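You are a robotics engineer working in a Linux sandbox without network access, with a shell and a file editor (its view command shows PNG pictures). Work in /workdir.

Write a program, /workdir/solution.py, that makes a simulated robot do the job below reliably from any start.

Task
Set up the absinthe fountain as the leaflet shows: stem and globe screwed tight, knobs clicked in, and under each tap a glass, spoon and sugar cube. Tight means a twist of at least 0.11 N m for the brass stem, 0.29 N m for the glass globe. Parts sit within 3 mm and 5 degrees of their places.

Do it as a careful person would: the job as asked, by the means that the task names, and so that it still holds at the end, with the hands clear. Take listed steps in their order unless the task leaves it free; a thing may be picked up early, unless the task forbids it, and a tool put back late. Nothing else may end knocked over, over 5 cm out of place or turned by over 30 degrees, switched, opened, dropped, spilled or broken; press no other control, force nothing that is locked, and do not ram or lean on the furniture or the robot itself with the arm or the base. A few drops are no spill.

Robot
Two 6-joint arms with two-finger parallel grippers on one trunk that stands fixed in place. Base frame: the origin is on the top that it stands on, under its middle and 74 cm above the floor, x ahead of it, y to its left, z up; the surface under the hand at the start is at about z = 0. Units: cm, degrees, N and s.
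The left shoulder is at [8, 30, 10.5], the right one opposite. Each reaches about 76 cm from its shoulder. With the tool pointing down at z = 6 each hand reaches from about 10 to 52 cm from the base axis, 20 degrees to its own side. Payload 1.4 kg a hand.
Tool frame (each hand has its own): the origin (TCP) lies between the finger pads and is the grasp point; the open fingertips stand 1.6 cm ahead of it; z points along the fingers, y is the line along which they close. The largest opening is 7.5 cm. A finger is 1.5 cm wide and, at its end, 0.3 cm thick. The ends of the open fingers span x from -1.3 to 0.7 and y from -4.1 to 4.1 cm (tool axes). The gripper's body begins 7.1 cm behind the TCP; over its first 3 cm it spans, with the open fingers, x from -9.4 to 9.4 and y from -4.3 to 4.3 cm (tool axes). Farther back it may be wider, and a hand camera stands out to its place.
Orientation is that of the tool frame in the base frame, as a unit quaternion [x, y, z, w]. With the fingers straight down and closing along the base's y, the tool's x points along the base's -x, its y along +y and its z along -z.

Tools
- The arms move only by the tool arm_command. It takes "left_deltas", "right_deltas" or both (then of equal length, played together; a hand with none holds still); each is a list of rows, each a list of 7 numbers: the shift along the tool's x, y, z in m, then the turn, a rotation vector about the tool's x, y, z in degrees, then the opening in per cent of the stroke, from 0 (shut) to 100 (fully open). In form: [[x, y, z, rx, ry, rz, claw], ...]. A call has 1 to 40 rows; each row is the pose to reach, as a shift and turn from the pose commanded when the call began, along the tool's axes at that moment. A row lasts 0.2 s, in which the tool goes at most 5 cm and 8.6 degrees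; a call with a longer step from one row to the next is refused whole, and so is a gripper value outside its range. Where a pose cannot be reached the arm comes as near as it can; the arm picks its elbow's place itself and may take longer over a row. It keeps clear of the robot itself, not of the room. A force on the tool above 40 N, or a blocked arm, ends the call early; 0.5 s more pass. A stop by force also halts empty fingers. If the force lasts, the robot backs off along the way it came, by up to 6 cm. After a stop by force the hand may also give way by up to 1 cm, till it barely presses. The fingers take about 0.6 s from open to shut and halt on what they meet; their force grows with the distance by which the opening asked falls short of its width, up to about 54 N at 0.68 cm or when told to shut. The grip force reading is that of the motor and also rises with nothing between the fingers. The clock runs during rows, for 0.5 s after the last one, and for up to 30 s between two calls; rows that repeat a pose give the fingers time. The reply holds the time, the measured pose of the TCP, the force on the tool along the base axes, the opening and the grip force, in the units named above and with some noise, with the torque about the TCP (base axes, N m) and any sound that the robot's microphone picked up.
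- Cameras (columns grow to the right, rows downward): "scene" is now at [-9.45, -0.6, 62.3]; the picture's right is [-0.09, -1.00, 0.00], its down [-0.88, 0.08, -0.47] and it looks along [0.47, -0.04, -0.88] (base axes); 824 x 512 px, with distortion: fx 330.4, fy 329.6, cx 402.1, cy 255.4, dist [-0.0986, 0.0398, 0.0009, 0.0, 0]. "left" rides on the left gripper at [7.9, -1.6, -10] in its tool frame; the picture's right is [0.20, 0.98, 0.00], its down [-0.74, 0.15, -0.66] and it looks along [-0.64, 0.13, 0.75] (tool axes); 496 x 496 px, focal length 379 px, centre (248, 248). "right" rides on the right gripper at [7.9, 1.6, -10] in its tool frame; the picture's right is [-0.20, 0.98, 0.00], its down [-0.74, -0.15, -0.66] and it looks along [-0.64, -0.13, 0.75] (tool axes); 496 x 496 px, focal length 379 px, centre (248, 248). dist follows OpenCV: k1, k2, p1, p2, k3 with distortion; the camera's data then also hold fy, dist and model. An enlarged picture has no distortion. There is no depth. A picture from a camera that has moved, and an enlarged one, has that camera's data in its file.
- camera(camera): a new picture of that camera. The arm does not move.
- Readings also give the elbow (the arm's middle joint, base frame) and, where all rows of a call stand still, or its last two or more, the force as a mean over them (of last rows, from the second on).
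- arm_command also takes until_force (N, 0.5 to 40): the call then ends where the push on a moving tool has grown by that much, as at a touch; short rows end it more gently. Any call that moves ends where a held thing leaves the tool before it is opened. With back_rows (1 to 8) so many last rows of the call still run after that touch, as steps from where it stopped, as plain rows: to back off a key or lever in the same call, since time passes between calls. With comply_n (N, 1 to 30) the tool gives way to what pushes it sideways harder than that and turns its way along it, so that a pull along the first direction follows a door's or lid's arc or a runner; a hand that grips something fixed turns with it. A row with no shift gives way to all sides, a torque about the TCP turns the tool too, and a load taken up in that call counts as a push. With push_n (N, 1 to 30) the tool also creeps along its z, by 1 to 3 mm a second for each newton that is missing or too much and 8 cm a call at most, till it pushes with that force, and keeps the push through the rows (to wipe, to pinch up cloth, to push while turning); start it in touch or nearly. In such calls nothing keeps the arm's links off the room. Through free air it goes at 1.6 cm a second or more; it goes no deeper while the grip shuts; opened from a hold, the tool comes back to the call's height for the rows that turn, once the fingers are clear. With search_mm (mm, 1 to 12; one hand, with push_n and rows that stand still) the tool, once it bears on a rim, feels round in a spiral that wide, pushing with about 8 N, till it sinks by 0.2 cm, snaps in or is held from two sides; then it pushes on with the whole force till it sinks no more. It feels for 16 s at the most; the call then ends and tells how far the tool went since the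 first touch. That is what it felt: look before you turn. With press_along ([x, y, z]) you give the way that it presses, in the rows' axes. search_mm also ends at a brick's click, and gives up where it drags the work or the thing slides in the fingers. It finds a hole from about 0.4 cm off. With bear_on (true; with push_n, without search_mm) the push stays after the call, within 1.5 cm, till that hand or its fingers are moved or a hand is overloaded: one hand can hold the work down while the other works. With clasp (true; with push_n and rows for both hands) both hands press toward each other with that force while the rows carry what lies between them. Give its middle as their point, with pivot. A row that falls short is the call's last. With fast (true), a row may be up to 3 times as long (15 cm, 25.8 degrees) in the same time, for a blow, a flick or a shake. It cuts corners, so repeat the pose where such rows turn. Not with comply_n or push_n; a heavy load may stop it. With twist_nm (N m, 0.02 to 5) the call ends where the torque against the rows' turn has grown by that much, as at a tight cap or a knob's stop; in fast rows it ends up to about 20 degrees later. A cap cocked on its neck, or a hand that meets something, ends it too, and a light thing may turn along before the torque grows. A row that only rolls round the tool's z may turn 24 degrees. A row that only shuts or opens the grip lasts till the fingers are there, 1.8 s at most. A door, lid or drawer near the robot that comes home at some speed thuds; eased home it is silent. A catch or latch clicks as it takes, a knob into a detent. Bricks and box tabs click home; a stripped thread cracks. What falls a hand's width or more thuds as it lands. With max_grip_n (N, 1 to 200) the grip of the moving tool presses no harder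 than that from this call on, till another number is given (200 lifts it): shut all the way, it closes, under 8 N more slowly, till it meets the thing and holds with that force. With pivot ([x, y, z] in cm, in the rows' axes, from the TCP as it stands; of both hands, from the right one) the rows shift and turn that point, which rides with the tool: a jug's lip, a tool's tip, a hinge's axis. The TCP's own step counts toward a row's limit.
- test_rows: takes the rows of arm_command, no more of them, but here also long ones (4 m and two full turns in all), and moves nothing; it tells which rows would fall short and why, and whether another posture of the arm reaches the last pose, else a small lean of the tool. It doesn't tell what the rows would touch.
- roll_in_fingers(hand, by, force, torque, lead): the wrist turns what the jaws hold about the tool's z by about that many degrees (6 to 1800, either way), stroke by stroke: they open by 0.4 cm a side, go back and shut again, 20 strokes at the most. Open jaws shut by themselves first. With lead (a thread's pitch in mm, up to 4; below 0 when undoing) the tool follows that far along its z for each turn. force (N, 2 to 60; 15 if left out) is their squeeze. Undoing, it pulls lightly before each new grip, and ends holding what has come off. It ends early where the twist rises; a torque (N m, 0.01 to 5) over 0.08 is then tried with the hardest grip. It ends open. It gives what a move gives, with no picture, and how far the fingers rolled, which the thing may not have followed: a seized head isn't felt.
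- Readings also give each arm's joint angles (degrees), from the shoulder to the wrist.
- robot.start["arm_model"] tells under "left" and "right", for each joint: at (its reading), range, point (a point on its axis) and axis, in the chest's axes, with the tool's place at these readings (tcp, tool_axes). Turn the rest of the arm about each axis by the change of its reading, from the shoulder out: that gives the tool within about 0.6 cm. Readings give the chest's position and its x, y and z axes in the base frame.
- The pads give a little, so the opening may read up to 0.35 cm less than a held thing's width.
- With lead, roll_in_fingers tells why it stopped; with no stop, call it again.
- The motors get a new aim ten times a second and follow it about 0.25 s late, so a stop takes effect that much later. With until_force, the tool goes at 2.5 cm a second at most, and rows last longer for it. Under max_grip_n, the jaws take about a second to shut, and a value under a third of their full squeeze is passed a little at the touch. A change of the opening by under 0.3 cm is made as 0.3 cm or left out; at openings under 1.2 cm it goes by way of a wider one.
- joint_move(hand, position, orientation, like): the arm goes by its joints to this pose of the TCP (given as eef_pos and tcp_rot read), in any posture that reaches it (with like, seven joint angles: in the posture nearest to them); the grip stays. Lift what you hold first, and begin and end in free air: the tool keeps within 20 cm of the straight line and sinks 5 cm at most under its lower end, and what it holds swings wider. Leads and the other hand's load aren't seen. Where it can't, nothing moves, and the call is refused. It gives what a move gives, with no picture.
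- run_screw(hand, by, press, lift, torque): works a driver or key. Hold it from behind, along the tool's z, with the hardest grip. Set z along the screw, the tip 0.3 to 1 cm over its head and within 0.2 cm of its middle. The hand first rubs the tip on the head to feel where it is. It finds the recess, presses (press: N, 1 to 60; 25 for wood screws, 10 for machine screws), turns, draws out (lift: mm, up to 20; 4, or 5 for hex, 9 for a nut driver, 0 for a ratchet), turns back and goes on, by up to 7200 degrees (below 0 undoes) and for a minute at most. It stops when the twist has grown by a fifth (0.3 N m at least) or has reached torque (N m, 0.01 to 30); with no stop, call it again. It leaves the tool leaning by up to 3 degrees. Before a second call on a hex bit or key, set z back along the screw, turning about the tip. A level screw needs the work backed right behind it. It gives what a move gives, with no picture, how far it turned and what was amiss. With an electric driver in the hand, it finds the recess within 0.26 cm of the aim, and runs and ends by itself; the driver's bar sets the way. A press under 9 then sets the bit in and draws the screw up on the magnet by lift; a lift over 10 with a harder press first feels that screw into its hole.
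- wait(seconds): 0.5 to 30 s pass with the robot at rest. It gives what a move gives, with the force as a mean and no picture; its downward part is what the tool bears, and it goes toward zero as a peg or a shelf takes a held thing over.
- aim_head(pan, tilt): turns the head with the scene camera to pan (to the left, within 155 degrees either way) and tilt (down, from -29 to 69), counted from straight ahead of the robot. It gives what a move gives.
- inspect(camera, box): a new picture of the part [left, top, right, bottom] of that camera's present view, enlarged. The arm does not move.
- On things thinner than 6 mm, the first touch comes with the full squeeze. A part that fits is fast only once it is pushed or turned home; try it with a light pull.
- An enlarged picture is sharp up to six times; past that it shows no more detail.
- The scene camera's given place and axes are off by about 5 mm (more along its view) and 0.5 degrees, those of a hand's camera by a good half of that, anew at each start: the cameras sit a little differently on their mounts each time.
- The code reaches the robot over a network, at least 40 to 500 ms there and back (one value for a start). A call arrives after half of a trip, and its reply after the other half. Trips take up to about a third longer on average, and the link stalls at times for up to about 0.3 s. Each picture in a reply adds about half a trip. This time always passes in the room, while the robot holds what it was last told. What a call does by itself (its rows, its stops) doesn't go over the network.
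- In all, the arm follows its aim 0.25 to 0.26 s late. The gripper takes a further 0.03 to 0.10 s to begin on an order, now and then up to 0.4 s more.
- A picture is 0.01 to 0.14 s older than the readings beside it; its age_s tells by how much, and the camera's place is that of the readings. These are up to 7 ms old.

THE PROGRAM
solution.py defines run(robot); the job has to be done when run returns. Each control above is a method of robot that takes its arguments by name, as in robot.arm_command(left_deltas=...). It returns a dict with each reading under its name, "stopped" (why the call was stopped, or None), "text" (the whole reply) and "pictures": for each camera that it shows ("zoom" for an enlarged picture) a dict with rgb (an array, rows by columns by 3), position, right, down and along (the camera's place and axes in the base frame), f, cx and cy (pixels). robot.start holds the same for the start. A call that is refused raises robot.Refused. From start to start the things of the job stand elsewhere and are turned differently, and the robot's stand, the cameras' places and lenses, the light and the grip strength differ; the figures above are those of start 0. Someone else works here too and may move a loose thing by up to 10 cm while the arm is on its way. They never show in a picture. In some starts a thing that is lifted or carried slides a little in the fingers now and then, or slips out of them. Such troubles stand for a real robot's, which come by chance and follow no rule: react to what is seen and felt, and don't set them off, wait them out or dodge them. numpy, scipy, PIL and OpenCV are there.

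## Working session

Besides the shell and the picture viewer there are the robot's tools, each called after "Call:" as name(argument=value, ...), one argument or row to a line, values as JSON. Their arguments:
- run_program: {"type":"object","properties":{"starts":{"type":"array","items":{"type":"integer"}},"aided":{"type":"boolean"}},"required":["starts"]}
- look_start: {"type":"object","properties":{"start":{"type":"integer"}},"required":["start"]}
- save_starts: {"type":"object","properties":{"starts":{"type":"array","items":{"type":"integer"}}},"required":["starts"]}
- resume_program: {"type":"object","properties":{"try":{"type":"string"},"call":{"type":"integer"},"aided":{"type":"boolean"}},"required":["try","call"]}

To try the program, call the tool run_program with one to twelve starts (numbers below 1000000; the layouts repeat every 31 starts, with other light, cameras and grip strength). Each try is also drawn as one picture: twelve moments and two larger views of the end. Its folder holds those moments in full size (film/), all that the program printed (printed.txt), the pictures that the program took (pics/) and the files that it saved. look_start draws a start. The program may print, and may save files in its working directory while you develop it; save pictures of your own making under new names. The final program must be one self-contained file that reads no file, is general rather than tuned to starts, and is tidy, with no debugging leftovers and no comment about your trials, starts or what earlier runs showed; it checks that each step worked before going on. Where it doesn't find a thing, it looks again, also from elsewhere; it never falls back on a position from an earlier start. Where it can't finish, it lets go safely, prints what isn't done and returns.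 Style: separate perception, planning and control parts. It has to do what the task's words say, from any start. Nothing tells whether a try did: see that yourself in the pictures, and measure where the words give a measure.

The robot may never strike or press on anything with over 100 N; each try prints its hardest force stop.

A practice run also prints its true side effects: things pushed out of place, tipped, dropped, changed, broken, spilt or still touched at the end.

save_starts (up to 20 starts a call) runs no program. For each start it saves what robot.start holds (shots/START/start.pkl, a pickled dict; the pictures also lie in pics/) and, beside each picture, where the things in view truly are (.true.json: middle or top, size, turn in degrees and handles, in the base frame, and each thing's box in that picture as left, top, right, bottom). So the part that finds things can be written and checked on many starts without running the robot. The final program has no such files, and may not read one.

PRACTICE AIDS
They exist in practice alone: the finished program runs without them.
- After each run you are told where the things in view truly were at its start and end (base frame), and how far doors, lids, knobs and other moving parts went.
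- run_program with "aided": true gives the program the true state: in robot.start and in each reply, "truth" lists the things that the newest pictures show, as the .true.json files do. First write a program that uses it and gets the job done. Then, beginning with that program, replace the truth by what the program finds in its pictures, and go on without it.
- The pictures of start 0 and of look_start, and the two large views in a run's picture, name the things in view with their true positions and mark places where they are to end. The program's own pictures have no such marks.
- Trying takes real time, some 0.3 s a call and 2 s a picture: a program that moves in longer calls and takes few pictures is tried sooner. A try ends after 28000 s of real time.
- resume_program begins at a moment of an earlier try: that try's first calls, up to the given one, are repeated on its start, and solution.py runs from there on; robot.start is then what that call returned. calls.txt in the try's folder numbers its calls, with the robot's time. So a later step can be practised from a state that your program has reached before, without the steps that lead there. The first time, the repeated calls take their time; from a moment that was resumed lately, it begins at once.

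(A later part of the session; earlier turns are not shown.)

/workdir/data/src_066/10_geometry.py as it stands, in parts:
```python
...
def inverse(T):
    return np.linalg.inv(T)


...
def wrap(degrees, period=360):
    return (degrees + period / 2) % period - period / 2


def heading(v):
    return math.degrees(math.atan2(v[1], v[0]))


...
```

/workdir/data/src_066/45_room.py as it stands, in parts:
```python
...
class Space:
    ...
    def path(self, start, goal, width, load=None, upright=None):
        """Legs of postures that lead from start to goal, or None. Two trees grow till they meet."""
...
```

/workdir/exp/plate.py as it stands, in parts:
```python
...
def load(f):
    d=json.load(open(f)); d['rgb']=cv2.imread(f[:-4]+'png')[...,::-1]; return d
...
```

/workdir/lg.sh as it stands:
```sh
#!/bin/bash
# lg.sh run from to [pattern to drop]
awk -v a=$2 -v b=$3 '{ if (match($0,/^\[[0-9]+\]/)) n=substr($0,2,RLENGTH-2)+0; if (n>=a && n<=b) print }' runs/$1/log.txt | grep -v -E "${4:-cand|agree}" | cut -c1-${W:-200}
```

```bash
cd /workdir && cat src/35_search.py src/52_scout.py
```

```text
# ------------------------------------------------------------------------------------------------
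# Perception: searching pictures for things
# ------------------------------------------------------------------------------------------------

def ramp(value, none, full):
    return np.clip((value - none) / (full - none), 0, 1)


def table_colour(view):
    """The table's colour in a view: the middle one of the brownish colours."""
    colours = np.log(view.blurred(0.7)[::4, ::4].reshape(-1, 3) + 8)
    red, yellow = -np.diff(colours).T
    brown = (red > 0.12) & (yellow > 0.1) & (yellow < 2 * red)
    return np.median(colours[brown] if brown.mean() > 0.03 else colours, 0)


def tint_maps(view, table):
    """How much each pixel looks like each tint, "none" being the bare table.

    Colours count from the table's, so that the light and the camera's cast drop out.
    """
    level = np.log(view.blurred(0.7) + 8) - table
    light, red, yellow = level.mean(2), level[..., 0] - level[..., 1], level[..., 1] - level[..., 2]
    grey = ramp(red, -0.08, -0.16) * ramp(yellow, -0.06, -0.15)
    greenish = ramp(red + 0.15 * light, -0.13, -0.22)
    maps = {"none": ramp(np.abs(red), 0.16, 0.11) * ramp(np.abs(yellow), 0.18, 0.13) * ramp(light, -0.9, -0.6),
            "brass": ramp(yellow - 0.9 * red, 0.16, 0.28) * (1 - greenish),
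            "green": greenish * ramp(yellow, -0.09, -0.02),
            "white": grey * ramp(light, -0.1, 0.3),
            "sugar": grey * ramp(light, -0.1, 0.3),
            "steel": grey * ramp(light, -0.3, 0),
            "clear": ramp(red, -0.06, -0.13) * ramp(yellow, 0, -0.08) * ramp(light, 0.7, 0.5),
            "dark": grey * ramp(light, 0.1, -0.15),
            "wood": ramp(yellow, 0.06, 0.13) * ramp(red, -0.03, 0.02) * ramp(yellow, 0.38, 0.28)}
    return np.array([maps[name] for name in TINTS])


def tint_at(maps, tints, pixels):
    columns, rows = np.moveaxis(pixels.astype(int), -1, 0)
    kept_rows, kept_columns = rows.clip(0, maps.shape[1] - 1), columns.clip(0, maps.shape[2] - 1)
    return maps[tints, kept_rows, kept_columns] * (kept_rows == rows) * (kept_columns == columns)


def grain(kind):
    """The step in which a thing's place is searched for."""
    return 0.8 if kind == "globe" else max(0.45, np.ptp(SHAPES[kind].bounds, axis=0).max() / 32)


@functools.cache
def silhouette(kind, toward_eye):
    """Points just inside and just outside a thing's silhouette as seen from afar, and the tints inside."""
    sight = unit(toward_eye)
    rows = SHAPES[kind].outline(200 * sight)
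    rows = rows[rows[:, 10] > 0]
    rows = rows[np.linspace(0, len(rows) - 1, 90).astype(int)]
    across = unit(np.cross(rows[:, 3:6], sight))
    across *= grain(kind) * np.sign((across * rows[:, 6:9]).sum(1, keepdims=True))
    inner, outer = rows[:, :3] - 0.7 * across, rows[:, :3] + 1.1 * across
    bare = ~hidden_by([Thing(kind, Frame())], outer - 50 * sight, 1e4 * sight)
    return np.array([inner[bare], outer[bare]]), rows[bare, 9].astype(int)


def contrasts(view, maps, kind, pose, shifts):
    """How well the colours show a thing's silhouette when it is shifted from a pose by each of the shifts."""
    eye = apply(inverse(pose), view.frame.world[:3, 3] - shifts.mean(0)) - SHAPES[kind].bounds.mean(0)
    probes, tints = silhouette(kind, tuple(np.round(7 * unit(eye))))
    scores, alive = np.zeros(len(shifts)), np.arange(len(shifts))
    for every in (6, 1):
        pixels = view.project(apply(pose, probes[:, ::every]) + shifts[alive, None, None])[0]
        inner, outer = np.moveaxis(tint_at(maps, tints[::every], pixels), 1, 0)
        scores[alive] = (inner * (1 - 0.9 * outer)).mean(1)
        alive = np.flatnonzero(scores > 0.2)
    return scores


def floor_under(kind, spots, things):
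    """The height on which a part would lie at each spot."""
    heights, floors = np.zeros(len(spots)), FLOORS | ({"glass": GLASS_HEIGHT} if kind == "spoon" else {})
    for thing in things:
        if thing.kind in floors and lean(thing.pose) < 10:
            over = (np.abs(apply(inverse(thing.pose), spots)[:, :2]) < thing.shape.bounds[1, :2]).all(1)
            heights[over] = np.maximum(heights[over], thing.position[2] + floors[thing.kind])
    return heights


def sightings(view, maps, kind, attitudes, area, known, count=6):
    """The likeliest poses at which a view may show a thing. The area is given by two corners."""
    shape, step, eye, found = SHAPES[kind], grain(kind), view.frame.world[:3, 3], []
    spots = np.stack(np.meshgrid(*[np.arange(*limits, step) for limits in np.transpose(area)], 0), -1).reshape(-1, 3)
    main_tint = np.bincount(silhouette(kind, (3, 3, 6))[1]).argmax()
    blur = max(0.6, 0.3 * np.median(np.ptp(shape.bounds, axis=0))) * view.f / norm(eye - spots.mean(0))
    nearby = cv2.GaussianBlur(maps[main_tint], (0, 0), blur)[None]
    for attitude in attitudes:
        spots[:, 2] = floor_under(kind, spots, known) if kind in PARTS and attitude is not ON_REST else 0
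        middles = spots + apply(attitude, shape.bounds.mean(0))
        chosen = np.flatnonzero(tint_at(nearby, 0, view.project(middles)[0]) > 0.1)
        chosen = chosen[~hidden_by(view.blockers, middles[chosen], eye)]
        for thing in known:
            chosen = chosen[thing.shape.distance(apply(inverse(thing.pose), middles[chosen])) > -0.1]
        period = 360 // len(TURNS[kind]) if abs(attitude[2, 2]) > 0.99 else 360
        turn = min(70 * step / norm(apply(attitude, shape.corners)[:, :2]).max(), 20)
        yaws = (-30, 30) if kind == "leaflet" else (0, period)   # a leaflet faces its reader
        poses = rot_z(np.arange(*yaws, turn)) @ attitude
        cells = np.unique(np.round(4 * unit(eye - middles[chosen])), axis=0, return_inverse=True)[1].ravel()
        for cell in np.unique(cells):
            shifts = spots[chosen[cells == cell]]
            scores = np.array([contrasts(view, maps, kind, pose, shifts) for pose in poses])
            for i, j in zip(*np.unravel_index(np.argsort(-scores, axis=None)[:150], scores.shape)):
                if scores[i, j] > 0.25:
                    found.append((scores[i, j], Thing(kind, Frame(shift(*shifts[j]) @ poses[i]))))
    kept, passed = [], []
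    for _, thing in sorted(found, key=lambda item: -item[0]):
        if len(kept) < count and not any(alike(kind, thing.pose, pose, 6 * step, 50) for pose in passed):
            passed.append(thing.pose)
            kept += [] if intrudes(thing, known, 1 + step) else [thing]
    return kept


def intrudes(thing, others, depth):
    """Whether a thing and another would stick into each other, by this depth or with a good part."""
    for other in others:
        apart = norm(other.middle - thing.middle)
        for a, b in ((thing, other), (other, thing)) if apart < 45 else ():
            gaps = b.shape.distance(apply(inverse(b.pose) @ a.pose, a.shape.skin))
            if gaps.min() < -depth or (gaps < -0.1 * depth).mean() > 0.3 or (a.kind == b.kind and apart < 1.4):
                return True
    return False


def misfit(kind, pose, goal):
    """Distance and angle between two poses of a thing, leaving out turns that change nothing."""
    middle = SHAPES[kind].bounds.mean(0)
    if len(TURNS[kind]) > 4:
        angle = lean(inverse(goal) @ pose)
    else:
        angle = min(gap(pose, goal @ turn)[1] for turn in TURNS[kind])
    return norm(apply(pose, middle) - apply(goal, middle)), angle


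def alike(kind, pose, other, distance, angle):
    apart, turned = misfit(kind, pose, other)
    return apart < distance and turned < angle


def likeness(view, maps, thing, others):
    """How well a view shows a thing: by its colours, and by edges all round it with the right tint inside."""
    trace, eye = Trace(view, thing, others), view.frame.world[:3, 3]
    if not trace.usable or trace.visible < 0.4:
        return 0.0
    trace.find_edges(4 * trace.noise + 2)
    points, step = trace.points(), 0.6 * grain(thing.kind)
    pixels, across = view.project(points)[0], max(1.5, step * trace.scale) * trace.normals
    beside = points + step * trace.normals @ view.frame.world[:3, :2].T
    bare = trace.rim & ~hidden_by([thing], beside + 30 * unit(beside - eye), eye)
    tinted = tint_at(maps, trace.tints, pixels - across) * (1 - 0.7 * tint_at(maps, trace.tints, pixels + 1.6 * across))
    scores = trace.misses(1.2 * trace.noise)[1] * (0.25 + 0.75 * tinted)
    sides = np.argsort(np.arctan2(*(pixels - pixels.mean(0))[bare].T))
    if len(sides) < 10:
        return 0.0
    worst = min(scores[bare][side].mean() for side in np.array_split(sides, 5))
    edges = scores[bare].mean() * (0.7 + 0.3 * min(1, 2.5 * worst)) * min(1, 0.5 + 0.7 * trace.visible)
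    return (edges + contrasts(view, maps, thing.kind, thing.pose, np.zeros((1, 3)))[0]) / 2


def turn_over(views, thing, others):
    """Tries each way in which a round thing can rest at about its spot, and keeps the one best borne out."""
    spot, options = thing.middle, [(agreement(views, thing, others)[0], thing.pose)]
    for attitude in RESTS[thing.kind]:
        for pose in rot_z(range(0, 360 if lean(attitude) > 1 else 1, 40)) @ attitude:
            stand(thing, shift(*(spot - apply(pose, thing.shape.bounds.mean(0)))[:2], 0) @ pose, 1, 15)
            Fit([(view, thing) for view in views], others, 0.25)
            options.append((agreement(views, thing, others)[0], thing.pose))
    stand(thing, max(options, key=lambda option: option[0])[1], 0.1, 1)


# ------------------------------------------------------------------------------------------------
# Control: looking for things
# ------------------------------------------------------------------------------------------------

# Things that are only kept clear of, and how many of each there may be.
FURNITURE = {"leaflet": 2, "stand": 1, "pick block": 1, "dish": 1, "block": 1}

# What is looked for, in this order, and the least likeness that counts.
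LEAST = {"leaflet": 0.48, "stand": 0.42, "pick block": 0.36, "dish": 0.48, "block": 0.42, "globe": 0.33,
         "glass": 0.42, "stem": 0.58, "crossarm": 0.48, "lid": 0.46, "spoon": 0.6, "cube": 0.55, "knob": 0.48}


def around(point, distance):
    return np.clip([point[:2] - distance, point[:2] + distance], *REACH)


class Sight:
    """A camera's whole view with its tints, and a way to enlarge parts of it."""

    def __init__(self, view, enlarge, phantoms=()):
        self.view, self.enlarge, self.phantoms = view, enlarge, list(phantoms)
        self.table = table_colour(view)
        self.maps, self.enlarged = tint_maps(view, self.table), []

    def closer(self, thing):
        """An enlarged view of a thing, with its tints."""
        corners = thing.corners()
        for view, maps in self.enlarged:
            pixels = view.project(corners)[0]
            if view.inside(pixels, 12).all() and np.ptp(pixels, axis=0).max() > 30:
                return view, maps
        view = self.enlarge(corners) or self.view
        self.enlarged = self.enlarged[-3:] + [(view, tint_maps(view, self.table))]
        return self.enlarged[-1]

    def examine(self, thing, known, any_way):
        """Fits a thing that may be here, and tells its likeness. Promising parts are enlarged."""
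        least, score = LEAST[thing.kind], 0
        for close in (False, True):
            view, maps = self.closer(thing) if close else (self.view, self.maps)
            stand(thing, thing.pose, 1.5 * grain(thing.kind), 8)
            Fit([(view, thing)], known, 0.25)
            if close and any_way:
                revise([view], thing, known, askew(thing))
            score = likeness(view, maps, thing, known)
            if thing.kind not in PARTS or contrasts(view, maps, thing.kind, thing.pose, np.zeros((1, 3))) < least - 0.1:
                break
        return 0 if intrudes(thing, known, 0.8) else score

    def find(self, kind, known, area, any_way):
        """The likeliest thing of a kind that is not known yet, and its likeness."""
        best, known, attitudes = (0, None), known + self.phantoms, RESTS[kind][:None if any_way else 1]
        for thing in sightings(self.view, self.maps, kind, attitudes, area, known + [POLE], 4):
            best = max(best, (self.examine(thing, known, any_way), thing), key=lambda item: item[0])
            if best[0] > LEAST[kind] + 0.2:
                break
        return best


class Scout:
    """Keeps the list of the things on the table."""

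    def __init__(self, rig):
        self.rig, self.things, self.scores = rig, [], {}
        self.base = Thing("base", Frame())
        self.watched = {}    # how plainly the head last saw each tall part
        self.phantoms = []   # doubtful sightings by the head that a closer look did not bear out
        self.fruitless = 0   # searches in a row that left something missing; each makes it less choosy

    def all(self, kind):
        return [thing for thing in self.things if thing.kind == kind]

    def missing(self):
        return [kind for kind in LEAST if len(self.all(kind)) < PARTS.get(kind, 0)]

    def is_doubtful(self, thing):
        return self.scores[thing] < LEAST[thing.kind] + 0.15

    def strike_off(self, thing):
        self.things.remove(thing)
        if self.is_doubtful(thing):
            self.phantoms.append(Thing(thing.kind, Frame(thing.pose)))

    def head_sight(self, pan):
        rig = self.rig
        rig.aim_head(pan)
        frame = Frame(rig.head_frame().pose)
        return Sight(rig.head_view(frame), functools.partial(rig.head_view, frame), self.phantoms)

    def hand_sight(self, arm):
        arm.lens.reset()
        return Sight(self.rig.hand_view(arm), functools.partial(self.rig.hand_view, arm))

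    def gather(self, sight, kinds, area=REACH, any_way=False):
        """Adds what a sight shows of these kinds. A better match replaces a doubtful one."""
        for kind in kinds:
            count = (PARTS | FURNITURE)[kind]
            for _ in range(count):
                full = len(self.all(kind)) == count
                rival = min(filter(self.is_doubtful, self.all(kind) * full), key=self.scores.get, default=None)
                if full and rival is None:
                    break
                known = [thing for thing in self.things if thing is not rival]
                limits = {"leaflet": ([45, -np.inf], np.inf), "dish": around(self.base.position, 45)}
                score, thing = sight.find(kind, known, np.clip(area, *limits.get(kind, REACH)), any_way)
                if score < self.scores.get(rival, LEAST[kind] - 0.03 * min(self.fruitless, 4)):
                    break
                self.things[:] = known + [thing]
                self.scores[thing] = score
        self.add_rest(sight)

    def add_rest(self, sight):
        """The spoons hide most of their rest, so it is fitted from where they lie."""
        spoons = self.all("spoon")
        if len(spoons) == 2 and not self.all("rest"):
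            pose = pose_of(spoons[0].pose[:3, :3], (spoons[0].position + spoons[1].position) / 2)
            rest = Thing("rest", Frame())
            stand(rest, pose @ shift(0, -1, -REST_HEIGHT) @ rot_z(90), 0.4, 3)
            Fit([(sight.closer(rest)[0], rest)], self.things)
            self.things.append(rest)

    def find_base(self):
        """Finds the base, turns the head to it, and calibrates the head's camera by it."""
        rig, base = self.rig, self.base
        for pan in (0, -50, 50):
            sight = self.head_sight(pan)
            for guess in sightings(sight.view, sight.maps, "base", RESTS["base"], REACH, [POLE], 3):
                rig.aim_head(pan_to(guess.position))
                frame = rig.head_frame()
                if self.fit_base(guess.pose, frame):
                    rig.head_error, rig.home_pan = inverse(rig.head_pose) @ frame.pose, rig.pan
                    return self.things.append(base)
        raise Setback("the base was not found")

    def follow_base(self, distance):
        """Whether the base is found again within a distance of where it was."""
        base, pose = self.base, self.base.pose
        others = [thing for thing in self.things if not thing.frame.rides_on(base.frame)]
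        sight = self.head_sight(self.rig.home_pan)
        guesses = sightings(sight.view, sight.maps, "base", RESTS["base"], around(base.position, distance), others, 3)
        for guess in [guess.pose for guess in guesses] + [pose]:
            guess = min(guess @ TURNS["base"], key=lambda turned: gap(turned, pose)[1])
            if self.fit_base(guess, self.rig.head_frame()):
                return True
        stand(base, pose, 0.01, 0.03)
        return False

    def fit_base(self, pose, frame):
        """Whether the head sees the base at about this pose."""
        base = self.base
        stand(base, pose, 2, 5)
        view = self.rig.head_view(frame, base.corners(), 4)
        supported = view and Fit([(view, base)], self.things).support(base) > 0.6
        self.fix_base()
        return supported and agreement([view], base, self.things)[1] > 0.45

    def fix_base(self):
        stand(self.base, shift(*self.base.position[:2], 0) @ rot_z(heading(self.base.pose[:3, 0])), 0.01, 0.03)

    def survey(self):
        """Sights toward the base and to both sides of it."""
        return (self.head_sight(pan_to(self.base.position + [0, side, 0])) for side in (0, -45, 45))

    def keep_watch(self):
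        """Makes sure that the tall parts on the table have not been moved."""
        tall = [thing for thing in self.things if thing.kind in TALL and thing.frame.parent is None]
        sight = tall and self.head_sight(self.rig.home_pan)
        for thing in tall:
            others = [other for other in self.things if other is not thing]
            if Trace(sight.view, thing, others).visible > 0.8:
                score = sight.examine(Thing(thing.kind, Frame(thing.pose)), others, False)
                if score < 0.5 * self.watched.get(thing, 0):
                    raise Lost(thing)
                self.watched[thing] = score

    def blind_spots(self, near):
        """Spots of the table to show to a hand's camera: those near a point or hidden from the head first."""
        grid = np.stack(np.meshgrid((16, 32, 48), np.arange(-75, 76, 18) + self.base.position[1], 0), -1).reshape(-1, 3)
        grid = grid[np.abs(grid[:, 1]) < REACH[1, 1] - 10]
        blockers = self.things + [thing for arm in self.rig.arms for thing in arm.parked_body()]
        hidden = np.mean([hidden_by(blockers, grid + [x, y, 1], self.rig.head_pose[:3, 3])
                          for x, y in itertools.product((-6, 0, 6), repeat=2)], 0)
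        return grid[np.argsort(norm(grid - near) - 60 * hidden)]
```

```bash
cd /workdir && cat src/30_vision.py
```

```text
# ------------------------------------------------------------------------------------------------
# Perception: fitting outlines to pictures
# ------------------------------------------------------------------------------------------------

def scatter(spread, at=np.eye(4)):
    """Covariance of a pose from spreads (cm, then degrees) along and about the axes of `at`."""
    spread = np.repeat(spread, 3) if len(spread) == 2 else np.array(spread, float)
    R = at[:3, :3]
    carry = np.block([[R, np.cross(at[:3, 3], R.T).T], [0 * R, R]])
    carry = carry * np.maximum(spread * np.repeat([1, np.pi / 180], 3), 1e-5)
    return carry @ carry.T


class Frame:
    """A pose relative to a parent frame. With a spread (cm and degrees) a fit may change it."""

    def __init__(self, pose=np.eye(4), spread=None, parent=None):
        self.parent = parent
        self.reset(pose, spread)

    def reset(self, pose=None, spread=None):
        self.pose = self.expected = self.pose if pose is None else pose
        self.posterior = self.covariance = scatter(spread) if np.ndim(spread) == 1 else spread

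    @property
    def world(self):
        return self.pose if self.parent is None else self.parent.world @ self.pose

    def rides_on(self, frame):
        return self is frame or (self.parent is not None and self.parent.rides_on(frame))

    def chain(self):
        """The frames that a fit may change, from this one up."""
        above = self.parent.chain() if self.parent else []
        return above if self.covariance is None else [self] + above


class Thing:
    """A shape at a frame."""

    def __init__(self, kind, frame, shape=None):
        self.kind, self.frame, self.shape = kind, frame, shape or SHAPES[kind]

    @property
    def pose(self):
        return self.frame.world

    @property
    def position(self):
        return self.frame.world[:3, 3]

    @property
    def middle(self):
        return apply(self.pose, self.shape.bounds.mean(0))

    def corners(self):
        return apply(self.pose, self.shape.corners)

    def holds(self, point):
        return self.shape.distance(apply(inverse(self.pose), point[None]))[0] < 0.3


def level_scatter(thing, spread):
    """Covariance of a thing's pose from spreads along and about the room's axes through its middle."""
    return scatter(spread, inverse(thing.pose) @ shift(*thing.middle))


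def stand(thing, pose, slide, turn):
    """Says that a thing rests at about this pose: it may be off sideways and about the vertical."""
    thing.frame.parent = None
    thing.frame.reset(pose)
    thing.frame.reset(spread=level_scatter(thing, (slide, slide, 0.02, 0.15, 0.15, turn)))


def askew(thing):
    """Covariance of the pose of a thing that may have fallen and lie aslant on something."""
    return level_scatter(thing, (0.4, 0.4, 0.45, 4, 4, 3))


def camera_pose(picture):
    axes = np.column_stack([picture["right"], picture["down"], picture["along"]])
    u, _, v = np.linalg.svd(axes)
    return pose_of(u @ v, picture["position"])


class View:
    """A picture without distortion, taken from a camera frame."""

    def __init__(self, picture, frame, blockers=()):
        self.frame, self.blockers = frame, list(blockers)
        self.rgb = np.ascontiguousarray(picture["rgb"])
        self.f, self.centre = float(picture["f"]), np.array([picture["cx"], picture["cy"]], float)
        self.size = np.array(self.rgb.shape[1::-1])
        self._blurred, self._slopes = {}, {}

    def blurred(self, sigma):
        if sigma not in self._blurred:
            self._blurred[sigma] = cv2.GaussianBlur(self.rgb.astype(np.float32), (0, 0), sigma)
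        return self._blurred[sigma]

    def detach(self):
        """Leaves the view where it is when its camera moves on."""
        self.frame = Frame(self.frame.world, (0.08, 0.15))
        self.blockers = [Thing(thing.kind, Frame(thing.pose), thing.shape) for thing in self.blockers]
        return self

    def project(self, points):
        """Pixels and depths of points."""
        local = apply(inverse(self.frame.world), points)
        depth = local[..., 2]
        return self.f * local[..., :2] / np.maximum(depth, 1e-3)[..., None] + self.centre, depth

    def pixel_rates(self, points):
        """How the pixels of points change as the points move: one 2x3 matrix a point."""
        pixels, depth = self.project(points)
        axes = self.frame.world[:3, :3].T
        rates = self.f * axes[:2] - (pixels - self.centre)[:, :, None] * axes[2]
        return rates / np.maximum(depth, 1e-3)[:, None, None]

    def inside(self, pixels, margin=0):
        return ((pixels > margin) & (pixels < self.size - margin)).all(-1)

    def on_level(self, pixels, height):
        """Where the rays through pixels meet a level plane."""
        T = self.frame.world
        flat = (np.asarray(pixels, float) - self.centre) / self.f
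        rays = np.concatenate([flat, np.ones(flat.shape[:-1] + (1,))], -1) @ T[:3, :3].T
        return T[:3, 3] + rays * (height - T[2, 3]) / np.minimum(rays[..., 2:], -1e-3)

    def sample(self, image, pixels):
        spots = (pixels - 0.5).astype(np.float32)
        return cv2.remap(image, spots[..., 0], spots[..., 1], cv2.INTER_LINEAR,
                         borderMode=cv2.BORDER_REPLICATE)

    def slopes(self, tint, sigma):
        """Gradient of a tint across the picture, squashed to lengths under one."""
        if (tint, sigma) not in self._slopes:
            weights = TINT_TABLE[tint] if TINT_TABLE[tint].any() else np.full(3, 0.33)
            level = np.log(self.blurred(1.0) + 20) @ weights.astype(np.float32)
            slope = np.dstack([cv2.Sobel(level, cv2.CV_32F, *d, scale=1 / 8) for d in ((1, 0), (0, 1))])
            length = np.sqrt((slope * slope).sum(2, keepdims=True))
            slope *= length / (length * length + 0.022 ** 2)
            slope = cv2.GaussianBlur(slope, (0, 0), sigma) * (0.6 + 0.45 * sigma)
            self._slopes[tint, sigma] = slope / np.maximum(1, norm(slope))[..., None]
        return self._slopes[tint, sigma]

    def edge_strength(self, pixels, normals, tints, sigma):
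        """How well the picture shows edges with these outward normals at these pixels."""
        strength = np.zeros(pixels.shape[:-1], np.float32)
        for tint in np.unique(tints):
            chosen = tints == tint
            slope = self.sample(self.slopes(tint, sigma), pixels[:, chosen])
            across = -(slope * normals[..., chosen, :]).sum(-1)
            lengthwise = np.abs(slope[..., 0] * normals[..., chosen, 1]
                                - slope[..., 1] * normals[..., chosen, 0])
            across = across if TINT_TABLE[tint].any() else 0.5 * np.abs(across)
            strength[:, chosen] = np.maximum(across - 0.7 * lengthwise, 0)
        return strength * self.inside(pixels)


def hidden_by(things, points, eye, through_glass=False):
    hidden = np.zeros(len(points), bool)
    for thing in things:
        back = inverse(thing.pose)
        local, local_eye = apply(back, points), apply(back, eye)
        for solid in thing.shape.solids:
            if not (through_glass and solid.clear):
                hidden |= solid.hides(local, local_eye)
    return hidden


class Trace:
    """The visible outline of one thing in one view, and the picture's edges near it."""

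    def __init__(self, view, thing, others, limit=260):
        self.view, self.thing = view, thing
        T, eye = thing.pose, view.frame.world[:3, 3]
        rows = thing.shape.outline(apply(inverse(T), eye))
        pixels, depth = view.project(apply(T, rows[:, :3]))
        whole = max(len(rows), 1)
        rows = rows[view.inside(pixels, 3) & (depth > 2)]
        in_view, probed = len(rows), np.clip(len(rows), 1, 2 * limit)
        rows = rows[np.linspace(0, in_view - 1, min(in_view, probed)).astype(int)]
        rows = rows[~hidden_by([thing], apply(T, rows[:, :3]), eye, True)]
        bare = max(len(rows), 1)
        blockers = [t for t in others if t is not thing] + view.blockers
        rows = rows[~hidden_by(blockers, apply(T, rows[:, :3]), eye)]
        self.visible = in_view / whole * len(rows) / bare
        length = in_view * thing.shape.spacing * len(rows) / probed
        self.usable = len(rows) >= 12 and length > 4.5   # a shorter scrap would fit any edge
        rows = rows[np.linspace(0, len(rows) - 1, min(len(rows), limit)).astype(int)]
        self.local, self.rim = rows[:, :3], rows[:, 10] > 0
        self.tints = np.where(self.rim, rows[:, 9], 0).astype(int)
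        rates = view.pixel_rates(self.points())
        tangent = unit(np.einsum("nij,nj->ni", rates, rows[:, 3:6] @ T[:3, :3].T))
        outward = np.einsum("nij,nj->ni", rates, rows[:, 6:9] @ T[:3, :3].T)
        self.normals = tangent[:, ::-1] * [1, -1]
        self.normals *= np.where((self.normals * outward).sum(1) < 0, -1, 1)[:, None]
        self.scale = view.f / max(norm(self.points().mean(0) - eye), 1) if len(rows) else 1
        self.noise = math.hypot(0.55, 0.018 * self.scale)
        self.support = 0.0

    def __len__(self):
        return len(self.local)

    def points(self):
        return apply(self.thing.pose, self.local)

    def find_edges(self, reach):
        """Notes the four best edges along each normal, within so many pixels."""
        step = max(1.0, reach / 24)
        offsets = np.arange(-math.ceil(reach / step) - 3, math.ceil(reach / step) + 4) * step
        self.anchors = self.view.project(self.points())[0]
        line = self.anchors[:, None] + offsets[:, None] * self.normals[:, None]
        image = self.view.blurred(0.7 if step < 1.5 else 1.5)
        side = (self.normals[:, ::-1] * [1, -1])[:, None] * step
        colours = sum(self.view.sample(image, line + k * side) for k in (-2.5, -1, 1, 2.5)) / 4
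        change = (colours[:, :-2] - colours[:, 2:]) / (cv2.blur(colours, (9, 1))[:, 1:-1] + 20)
        light = change.mean(2, keepdims=True)
        strength = np.sqrt((0.55 * light[..., 0]) ** 2 + ((change - light) ** 2).sum(2))
        tinted = (change * TINT_TABLE[self.tints][:, None]).sum(2)
        strength = strength + 0.8 * np.maximum(tinted, 0)
        a, b, c = strength[:, :-2], strength[:, 1:-1], strength[:, 2:]
        fitting = np.clip(0.45 + 1.6 * tinted[:, 1:-1] / (b + 1e-6), 0.15, 1)
        quality = ((b > a) & (b >= c)) * b * b / (b * b + 0.06 ** 2) * fitting
        quality *= self.view.inside(line[:, 2:-2], 1) * np.sqrt(b / (b.max(1, keepdims=True) + 1e-6))
        where = offsets[2:-2] + step * 0.5 * (a - c) / np.minimum(a - 2 * b + c, -1e-6)
        best = np.argsort(-quality, axis=1)[:, :4]
        self.offsets = np.take_along_axis(where, best, 1)
        self.quality = np.take_along_axis(quality, best, 1)

    def misses(self, width):
        """Distance from each outline point to its edge, and the trust in that edge."""
        moved = ((self.view.project(self.points())[0] - self.anchors) * self.normals).sum(1)
        miss = self.offsets - moved[:, None]
        likely = self.quality * np.exp(-0.5 * (miss / width) ** 2)
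        total = likely.sum(1)
        return (likely * miss).sum(1) / (total + 1e-9), total / (total + 0.12)


class Fit:
    """Moves the free frames of views and things until the outlines lie on the pictures' edges.

    The pairs of view and thing are taken in turn, each searched for only as far as the earlier
    ones leave it uncertain. A pair whose outline the picture does not bear out is left out.
    """

    def __init__(self, pairs, others=(), least_support=0.45):
        self.others = list({id(t): t for t in list(others) + [t for _, t in pairs]}.values())
        frames = [f for view, thing in pairs for f in view.frame.chain() + thing.frame.chain()]
        self.frames = list({id(f): f for f in frames}.values())
        self.start = [frame.pose for frame in self.frames]
        self.prior = np.zeros((6 * len(self.frames),) * 2)
        for i, frame in enumerate(self.frames):
            self.prior[6 * i:6 * i + 6, 6 * i:6 * i + 6] = np.linalg.inv(frame.covariance)
        self.covariance = np.linalg.inv(self.prior)
        self.traces = []
        self.random = np.random.default_rng(0)
        for view, thing in pairs:
            self._take_up(view, thing, least_support)
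        self.traces = [Trace(t.view, t.thing, self.others) for t in self.traces]
        self.traces = [t for t in self.traces if t.usable]
        for trace in self.traces:
            trace.find_edges(4 * trace.noise + 2)
        self._settle(self.traces, (1.6, 1.3, 1.1, 1.1))
        self.end = [frame.pose for frame in self.frames]
        self.merit = sum(trace.visible * trace.support for trace in self.traces)
        self.adopt(self.end)

    def adopt(self, poses):
        """Puts the frames as they were at the fit's start or at its end."""
        for i, (frame, pose) in enumerate(zip(self.frames, poses)):
            frame.pose, frame.posterior = pose, self.covariance[6 * i:6 * i + 6, 6 * i:6 * i + 6]

    def support(self, thing, view=None):
        """The best share of a thing's outline that a picture bore out."""
        return max([t.support for t in self.traces if t.thing is thing and view in (None, t.view)],
                   default=0.0)

    def _rates(self, trace):
        """How the outline's pixels change with each free frame."""
        points = trace.points()
        pixel = trace.view.pixel_rates(points)
        rates = np.zeros((len(points), 2, 6 * len(self.frames)))
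        for sign, owner in ((1, trace.thing.frame), (-1, trace.view.frame)):
            for frame in owner.chain():
                T, i = frame.world, 6 * self.frames.index(frame)
                rates[:, :, i:i + 3] += sign * pixel @ T[:3, :3]
                rates[:, :, i + 3:i + 6] += sign * np.cross((points - T[:3, 3])[:, None], pixel) @ T[:3, :3]
        return rates

    def _move(self, step):
        for i, frame in enumerate(self.frames):
            frame.pose = frame.pose @ from_twist(step[6 * i:6 * i + 6])

    def _search(self, trace):
        """Tries many poses within the present uncertainty and moves to the best one."""
        pick = np.linspace(0, len(trace) - 1, min(len(trace), 110)).astype(int)
        root = np.linalg.cholesky(self.covariance + 1e-12 * np.eye(len(self.covariance)))
        rates = self._rates(trace)[pick] @ root / math.sqrt(len(pick))
        _, sizes, ways = np.linalg.svd(rates.reshape(-1, len(root)), full_matrices=False)
        used = sizes > 0.8
        if not used.any() or sizes[0] < 1.5 * trace.noise:
            return
        sizes, ways = sizes[used], ways[used]
        moves = (rates @ ways.T * math.sqrt(len(pick))).reshape(-1, len(sizes)).T
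        pixels = trace.view.project(trace.points()[pick])[0]
        best, width = np.zeros((1, len(sizes))), np.full(len(sizes), 1.25)
        sigmas = [s for s in (12, 6, 3, 1.5) if s < max(sizes[0] / 2, 2)]
        for sigma in sigmas + sigmas[-1:]:
            count = 1500 if len(best) == 1 and sizes[0] > 6 else 600
            trials = best[np.arange(count) % len(best)]
            trials[len(best):] += width * self.random.normal(size=trials[len(best):].shape)
            spots = pixels + (trials @ moves).reshape(count, -1, 2)
            score = trace.view.edge_strength(spots, trace.normals[pick], trace.tints[pick], sigma)
            score = score.mean(1) - 0.006 * (trials * trials).sum(1)
            best, width = trials[np.argsort(-score)[:12]], np.minimum(0.8 * sigma / sizes, 0.6)
        self._move(root @ ways.T @ best[0])

    def _settle(self, traces, widths):
        """Least-squares steps with edges trusted within these multiples of their noise."""
        for width in widths:
            matrix = self.prior.copy()
            drift = [to_twist(inverse(f.expected) @ f.pose) for f in self.frames]
            pull = -self.prior @ np.concatenate(drift or [[]])
            for trace in traces:
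                miss, trust = trace.misses(trace.noise * (width if trace is traces[-1] else min(width, 2)))
                trace.support = float(trust[trace.rim].mean()) if trace.rim.any() else 0.0
                rates = (self._rates(trace) * trace.normals[:, :, None]).sum(1)
                weight = trust * min(1, 40 / len(trace)) / trace.noise ** 2
                # Light and blur may swell or shrink a silhouette, so its size counts for little.
                swell = weight * trace.rim / math.sqrt(weight @ trace.rim + (0.8 * trace.noise) ** -2)
                weighted = weight * rates.T - np.outer(swell @ rates, swell)
                matrix += weighted @ rates
                pull += weighted @ miss
            self.covariance = np.linalg.inv(matrix)
            self._move(self.covariance @ pull)

    def _take_up(self, view, thing, least_support):
        before, covariance = [f.pose for f in self.frames], self.covariance
        trace = Trace(view, thing, self.others)
        if trace.usable:
            self._search(trace)
        for widths in ((5, 3.5, 2.5, 2), (2.5, 1.8, 1.4, 1.2, 1.2)):
            trace = Trace(view, thing, self.others)
            if not trace.usable:
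                break
            trace.find_edges(2.5 * widths[0] * trace.noise)
            self._settle(self.traces + [trace], widths)
        if trace.usable and trace.support >= least_support:
            self.traces.append(trace)
        else:
            self.covariance = covariance
            for frame, pose in zip(self.frames, before):
                frame.pose = pose


def agreement(views, thing, others):
    """The share of a thing's visible outline that the views bear out, and how much of it is visible."""
    borne = seen = 0.0
    for view in views:
        trace = Trace(view, thing, others)
        if trace.usable and trace.rim.any():
            trace.find_edges(4 * trace.noise + 2)
            borne += trace.visible * trace.misses(1.2 * trace.noise)[1][trace.rim].mean()
            seen += trace.visible
    return borne / max(seen, 1e-6), seen


def best_fit(views, things, others):
    """Fits things to views. A view of a scrap may mislead the rest, so a poor fit is also tried the other way round."""
    fit = Fit([(view, thing) for view in views for thing in things], others)
    if len(views) > 1 and any(0 < agreement([view], things[-1], others)[0] < 0.55 for view in views):
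        fit.adopt(fit.start)
        second = Fit([(view, thing) for thing in things for view in views[::-1]], others)
        fit = second if second.merit > fit.merit + 0.1 else fit
        fit.adopt(fit.end)
    return fit


def revise(views, thing, others, spread):
    """Tries whether a thing has strayed by about this spread, or by three times as much.

    The farther off a pose is, the better the views must bear it out. Returns the agreement in the end.
    """
    frame = thing.frame
    start, kept = frame.pose, (frame.pose, frame.covariance)
    borne, seen = agreement(views, thing, others)
    merit = borne
    for factor, good_enough in ((1, 0.85), (3, 0.55)):
        if borne < good_enough:
            frame.reset(start)
            for scale in (factor, 0.5):
                frame.reset(spread=spread * scale ** 2)
                Fit([(view, thing) for view in views], others)
            better, shown = agreement(views, thing, others)
            move = to_twist(inverse(start) @ frame.pose)
            doubt = min(0.04 + 0.04 * math.sqrt(move @ np.linalg.solve(spread, move)), max(merit - 0.24, 0.1))
            sunk = thing.corners()[:, 2].min() < -0.35
            if better - doubt > merit and better > 0.48 and shown > 0.8 * seen and not sunk:
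                merit, borne, seen, kept = better - doubt, better, shown, (frame.pose, frame.posterior)
    frame.reset(*kept)
    return borne, seen
```

```bash
cd /workdir && cat > exp/xa.py <<'E'
from dev import *
for run in sorted(glob.glob('runs/06[67]_start*')):
    out=[]
    for f in sorted(glob.glob(run+'/ck/*.pkl')):
        if 'crash' in f or f.endswith('x.pkl'): continue
        try: J=pickle.load(open(f,'rb'))[1]
        except Exception as e: continue
        p=[p for p in J.places if p.kind=='crossarm'][0]
        if p.thing:
            n=''.join(q.kind[0] for q in J.places[8:] if q.done)
            out.append(f"{os.path.basename(f)[:4]}{n}:{wrap(heading((inverse(J.base.pose)@p.thing.pose)[:3,0]),180):+.1f}")
    print(run[5:],*out)
E
./py exp/xa.py; grep -n "def wrap" -A4 src/10_geometry.py
```

```text
066_start105 0504:-0.4 0567k:-1.9 0619kk:-2.6 0644kk:+0.2 0773kkg:+0.1 0817kkgl:+0.2
066_start106
066_start131 0440:+0.1 0511k:-0.5 0572kk:-1.4 0595kk:-0.1 0713kkg:-0.2 0753kkgl:-0.6
066_start132 0533:+0.9 0629k:+0.1 0630k:+0.1 0726kk:+2.0 0747kk:-0.3 0868kkg:+0.5 0910kkgl:+0.4
066_start134 0528:+0.1 0585k:+0.9 0663kk:+1.6 0688kk:+0.2 0817kkg:+0.9 0861kkg:+1.0 0896kkg:+1.0 0920kkgl:+1.0
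066_start135 0575:+0.2 0639k:+1.5 0644k:+1.5 0722kk:+1.4 0741kk:+0.8 0872kkg:+0.5 0905kkgl:+0.5
067_start107
067_start108 0451:+0.7 0501k:+0.9 0610kk:-0.1 0734kkg:-0.1 0777kkgl:-0.2
067_start109 0472:+0.8 0519k:+0.4 0575kk:-0.7 0717kkg:-1.0 0758kkgl:-0.9
067_start110 0479:-0.4 0559k:-0.8 0642kk:-0.3 0770kkg:-0.6 0812kkgl:-0.9
067_start111 0444:+0.5 0512k:+1.1 0579kk:+1.7 0595kk:-0.5 0706kkg:+0.8 0738kkgl:+0.7
067_start112 0442:+0.8 0536k:+1.4 0594kk:+2.2 0614kk:-0.1 0729kkg:-0.3 0764kkgl:-0.4
067_start113 0486:+0.1 0581k:-0.1 0649kk:+1.2 0668kk:+0.1 0795kkg:+1.0 0830kkgl:+1.1
067_start114 0456:+0.7 0567k:+3.4 0647kk:+4.6 0673kk:-0.5 0796kkg:+0.7 0832kkgl:-0.3
067_start115 0438:+1.7 0497k:+1.7 0573kk:+2.5 0605kk:-1.1 0736kkg:-1.3 0782kkgl:-1.5
067_start116
82:def wrap(degrees, period=360):
83-    return (degrees + period / 2) % period - period / 2
84-
85-
86-def heading(v):
```

```bash
cd /workdir && W=190 ./lg.sh 067_start115 573 600 'revise|agree' | head -50;  W=190 ./lg.sh 067_start115 700 790 'revise|agree|width' | grep -v "glass \[\|spoon \[\|cube \[" | tail -64
```

```text
[573]    fit 2.2s base 0.84/0.87 mv 0.00,0.0; stem 0.82/0.76 mv 0.00,0.0; glass 0.00/0.76 mv 0.01,0.0; glass 0.49/0.78 mv 0.02,0.1; spoon 0.00/0.69 mv 0.00,0.0; spoon 0.69/0.62 mv 0.00,0.0; 
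[573]   -> False [0.06 2.57] None
[573]
        REVIEW
        stem [-0.01  0.01  0.01]0.3
        glass [ 0.01  0.05 -0.  ]0.2
        glass [-0.05  0.16 -0.02]0.1
        spoon [ 0.06 -0.04  0.01]0.6
        spoon [0.09 0.11 0.03]0.5
        cube [0.02 0.14 0.01]0.7
        cube [-0.02  0.16 -0.01]1.4
        crossarm! [0.01 0.05 0.04]2.6
        knob [ 0.02 -0.29  0.05]0.0
        knob [0.03 0.38 0.07]0.1
[573] == PLACE crossarm cpu 229
[573] swing crossarm[31.7 -4.  17.8]  
[573] park right
[574] reach knob[ 32.2 -11.5  19.1] left tilt 62 at [0.7 0.6 3.2] 
[577]    fit 0.7s base 0.00/0.00 mv 0.01,0.1; stem 0.84/0.57 mv 0.02,0.0; crossarm 0.61/0.58 mv 0.08,1.0; knob 0.62/0.71 mv 0.10,1.1; tool [ 0.2   0.04  0.05  0.1  -0.    0.44]
[585]    fit 0.6s base 0.78/0.00 mv 0.01,0.1; stem 0.72/0.71 mv 0.01,0.2; crossarm 0.00/0.72 mv 0.03,1.7; tool [ 0.1  -0.04  0.03 -0.21 -0.02  0.09]
[592]    fit 0.6s base 0.78/0.00 mv 0.00,0.1; stem 0.73/0.72 mv 0.00,0.1; crossarm 0.00/0.72 mv 0.02,0.5; tool [ 0.08 -0.02  0.03 -0.15  0.01  0.21]
[595]    fit 0.4s base 0.78/0.00 mv 0.00,0.0; stem 0.71/0.69 mv 0.00,0.0; crossarm 0.00/0.72 mv 0.02,0.3; tool [ 0.06 -0.01  0.02 -0.09 -0.02  0.12]
[595] let_go left
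[599]    fit 2.6s base 0.77/0.00 mv 0.02,0.4; stem 0.57/0.57 mv 0.05,0.4; glass 0.63/0.00 mv 0.01,0.3; glass 0.71/0.00 mv 0.02,0.3; spoon 0.71/0.79 mv 0.06,0.4; spoon 0.67/0.00 mv 0.06,0.4; 
[599] examine cube
[599] close_views cube[31.4  5.8 13.2] 
[599] park right
[723]       ease F [4.2, 3.0, 5.9] M [-0.49, 0.2, 0.43] tcp [31.17 -4.08 30.12] yaw 62.5
[724]       ease F [5.6, -0.6, 8.0] M [-0.35, 0.18, 0.6] tcp [31.09 -4.03 30.14] yaw 59.6
[725]       ease F [3.1, 2.6, 5.3] M [-0.39, 0.27, 0.67] tcp [31.14 -4.02 30.12] yaw 56.7
[726]       ease F [0.0, -0.6, 1.3] M [0.08, -0.02, 0.19] tcp [31.53 -3.87 30.2 ] yaw 57.3
[726] let_go left
[730]    fit 1.9s base 0.82/0.00 mv 0.03,0.3; stem 0.58/0.00 mv 0.02,0.3; glass 0.64/0.00 mv 0.06,0.3; glass 0.62/0.00 mv 0.07,0.3; spoon 0.71/0.00 mv 0.06,0.3; spoon 0.59/0.00 mv 0.05,0.3; 
[730]    fit 2.2s base 0.00/0.82 mv 0.03,0.3; stem 0.00/0.58 mv 0.02,0.3; glass 0.00/0.62 mv 0.06,0.3; glass 0.00/0.63 mv 0.07,0.3; spoon 0.00/0.71 mv 0.07,0.3; spoon 0.00/0.59 mv 0.05,0.3; 
[730] examine cube
[730] close_views cube[31.4  5.6 13.1] 
[730] park right
[732]    fit 2.3s base 0.83 mv 0.01,0.2; stem 0.62 mv 0.03,0.2; glass 0.61 mv 0.02,0.2; glass 0.63 mv 0.03,0.2; spoon 0.61 mv 0.03,0.2; spoon 0.63 mv 0.03,0.2; cube 0.53 mv 0.04,0.4; crossar
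[735]    fit 1.0s base 0.87 mv 0.00,0.0; stem 0.78 mv 0.01,0.0; glass 0.00 mv 0.01,0.0; glass 0.63 mv 0.03,0.0; spoon 0.00 mv 0.01,0.0; spoon 0.64 mv 0.02,0.1; cube 0.00 mv 0.01,0.0; crossar
[736]    fit 1.6s base 0.83/0.00 mv 0.00,0.0; stem 0.00/0.00 mv 0.00,0.0; glass 0.00/0.00 mv 0.00,0.0; glass 0.77/0.77 mv 0.01,0.1; spoon 0.00/0.00 mv 0.01,0.0; spoon 0.65/0.72 mv 0.01,0.1; 
[736]   -> True [0.19 0.69] None
[736]
        REVIEW
        stem [-0.01  0.01 -0.01]0.3
        crossarm [0.02 0.06 0.02]1.4
        knob [0.03 0.23 0.04]0.0
        knob [ 0.03 -0.12  0.03]0.1
        globe [-0.01  0.   -0.01]0.0
[736] == PLACE lid cpu 268
[736] park left
[737] take lid[30.  22.9  1.9] right tilt 48 at [-0.4 -0.6  3.8]
[737] reach lid[30.  22.9  1.9] right tilt 48 at [-0.4 -0.6  3.8] 
[742]    fit 0.6s lid 0.83/0.66 mv 0.14,5.0; tool [ 0.04 -0.02 -0.    0.1   0.04 -0.13]
[747]       OFF [-0.1  -0.35 -1.37] dq [-0.   1.1  0.4  0.2  0.1  0. ] lid
[750]    fit 0.1s lid 0.62 mv 0.15,1.0;
[750]    fit 0.1s lid 0.00/0.62 mv 0.15,1.0; tool [ 0. -0.  0. -0. -0. -0.]
[750] carry right goal[31.8 -4.1 29.7]
[752] line_up right goal[31.8 -4.1 29.7] 1.10 
[756]    fit 0.1s lid 0.63 mv 0.10,1.3;
[756]    fit 0.6s base 0.00/0.00 mv 0.01,0.1; stem 0.00/0.00 mv 0.01,0.1; globe 0.72/0.66 mv 0.03,0.1; lid 0.71/0.60 mv 0.27,1.4; tool [-0.08  0.1  -0.11  0.16 -0.13 -0.28]
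[763]    fit 0.1s lid 0.64 mv 0.07,1.4;
[763]    fit 0.6s base 0.00/0.00 mv 0.01,0.0; stem 0.00/0.00 mv 0.01,0.0; globe 0.68/0.62 mv 0.01,0.0; lid 0.68/0.64 mv 0.21,1.4; tool [-0.03 -0.07 -0.07  0.24  0.1  -0.26]
[770]    fit 0.2s lid 0.61 mv 0.08,1.4;
[770]    fit 0.8s base 0.00/0.00 mv 0.00,0.0; stem 0.00/0.00 mv 0.00,0.0; globe 0.68/0.60 mv 0.01,0.0; lid 0.67/0.60 mv 0.18,1.3; tool [-0.03 -0.06 -0.06  0.2   0.14 -0.25]
[777]    fit 0.1s lid 0.62 mv 0.09,1.2;
[777]    fit 0.6s base 0.00/0.00 mv 0.00,0.0; stem 0.00/0.00 mv 0.00,0.0; globe 0.68/0.62 mv 0.00,0.0; lid 0.68/0.62 mv 0.17,1.3; tool [-0.03 -0.03 -0.05  0.16  0.06 -0.19]
[777] lower right goal[31.8 -4.  29.7] 0.10
[778] let_go right
[782]    fit 3.0s base 0.83/0.00 mv 0.02,0.1; stem 0.58/0.00 mv 0.02,0.1; glass 0.64/0.00 mv 0.02,0.1; glass 0.63/0.00 mv 0.04,0.1; spoon 0.69/0.00 mv 0.04,0.2; spoon 0.72/0.00 mv 0.03,0.2; 
[782]
        REVIEW
        stem [-0.01  0.01 -0.02]0.3
        crossarm [0.03 0.06 0.11]1.6
        knob [0.04 0.27 0.16]0.0
        knob [ 0.05 -0.14  0.13]0.1
        globe [-0.01  0.   -0.04]0.0
        lid [ 0.04 -0.   -0.04]0.7
[782] == PLACE None cpu 284
[782] park left
[782] park right
[784]    fit 2.8s base 0.83 mv 0.01,0.1; stem 0.59 mv 0.02,0.2; glass 0.64 mv 0.03,0.1; glass 0.64 mv 0.02,0.1; spoon 0.73 mv 0.05,0.1; spoon 0.71 mv 0.04,0.1; cube 0.55 mv 0.07,0.3; cube 0.
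[784]
        REVIEW
        stem [-0.01  0.01 -0.02]0.3
        crossarm [0.04 0.07 0.13]1.5
        knob [0.05 0.26 0.15]0.0
        knob [ 0.06 -0.12  0.14]0.1
        globe [-0.01  0.   -0.04]0.0
        lid [ 0.04 -0.01 -0.07]0.5
[784] park left
[784] park right
```

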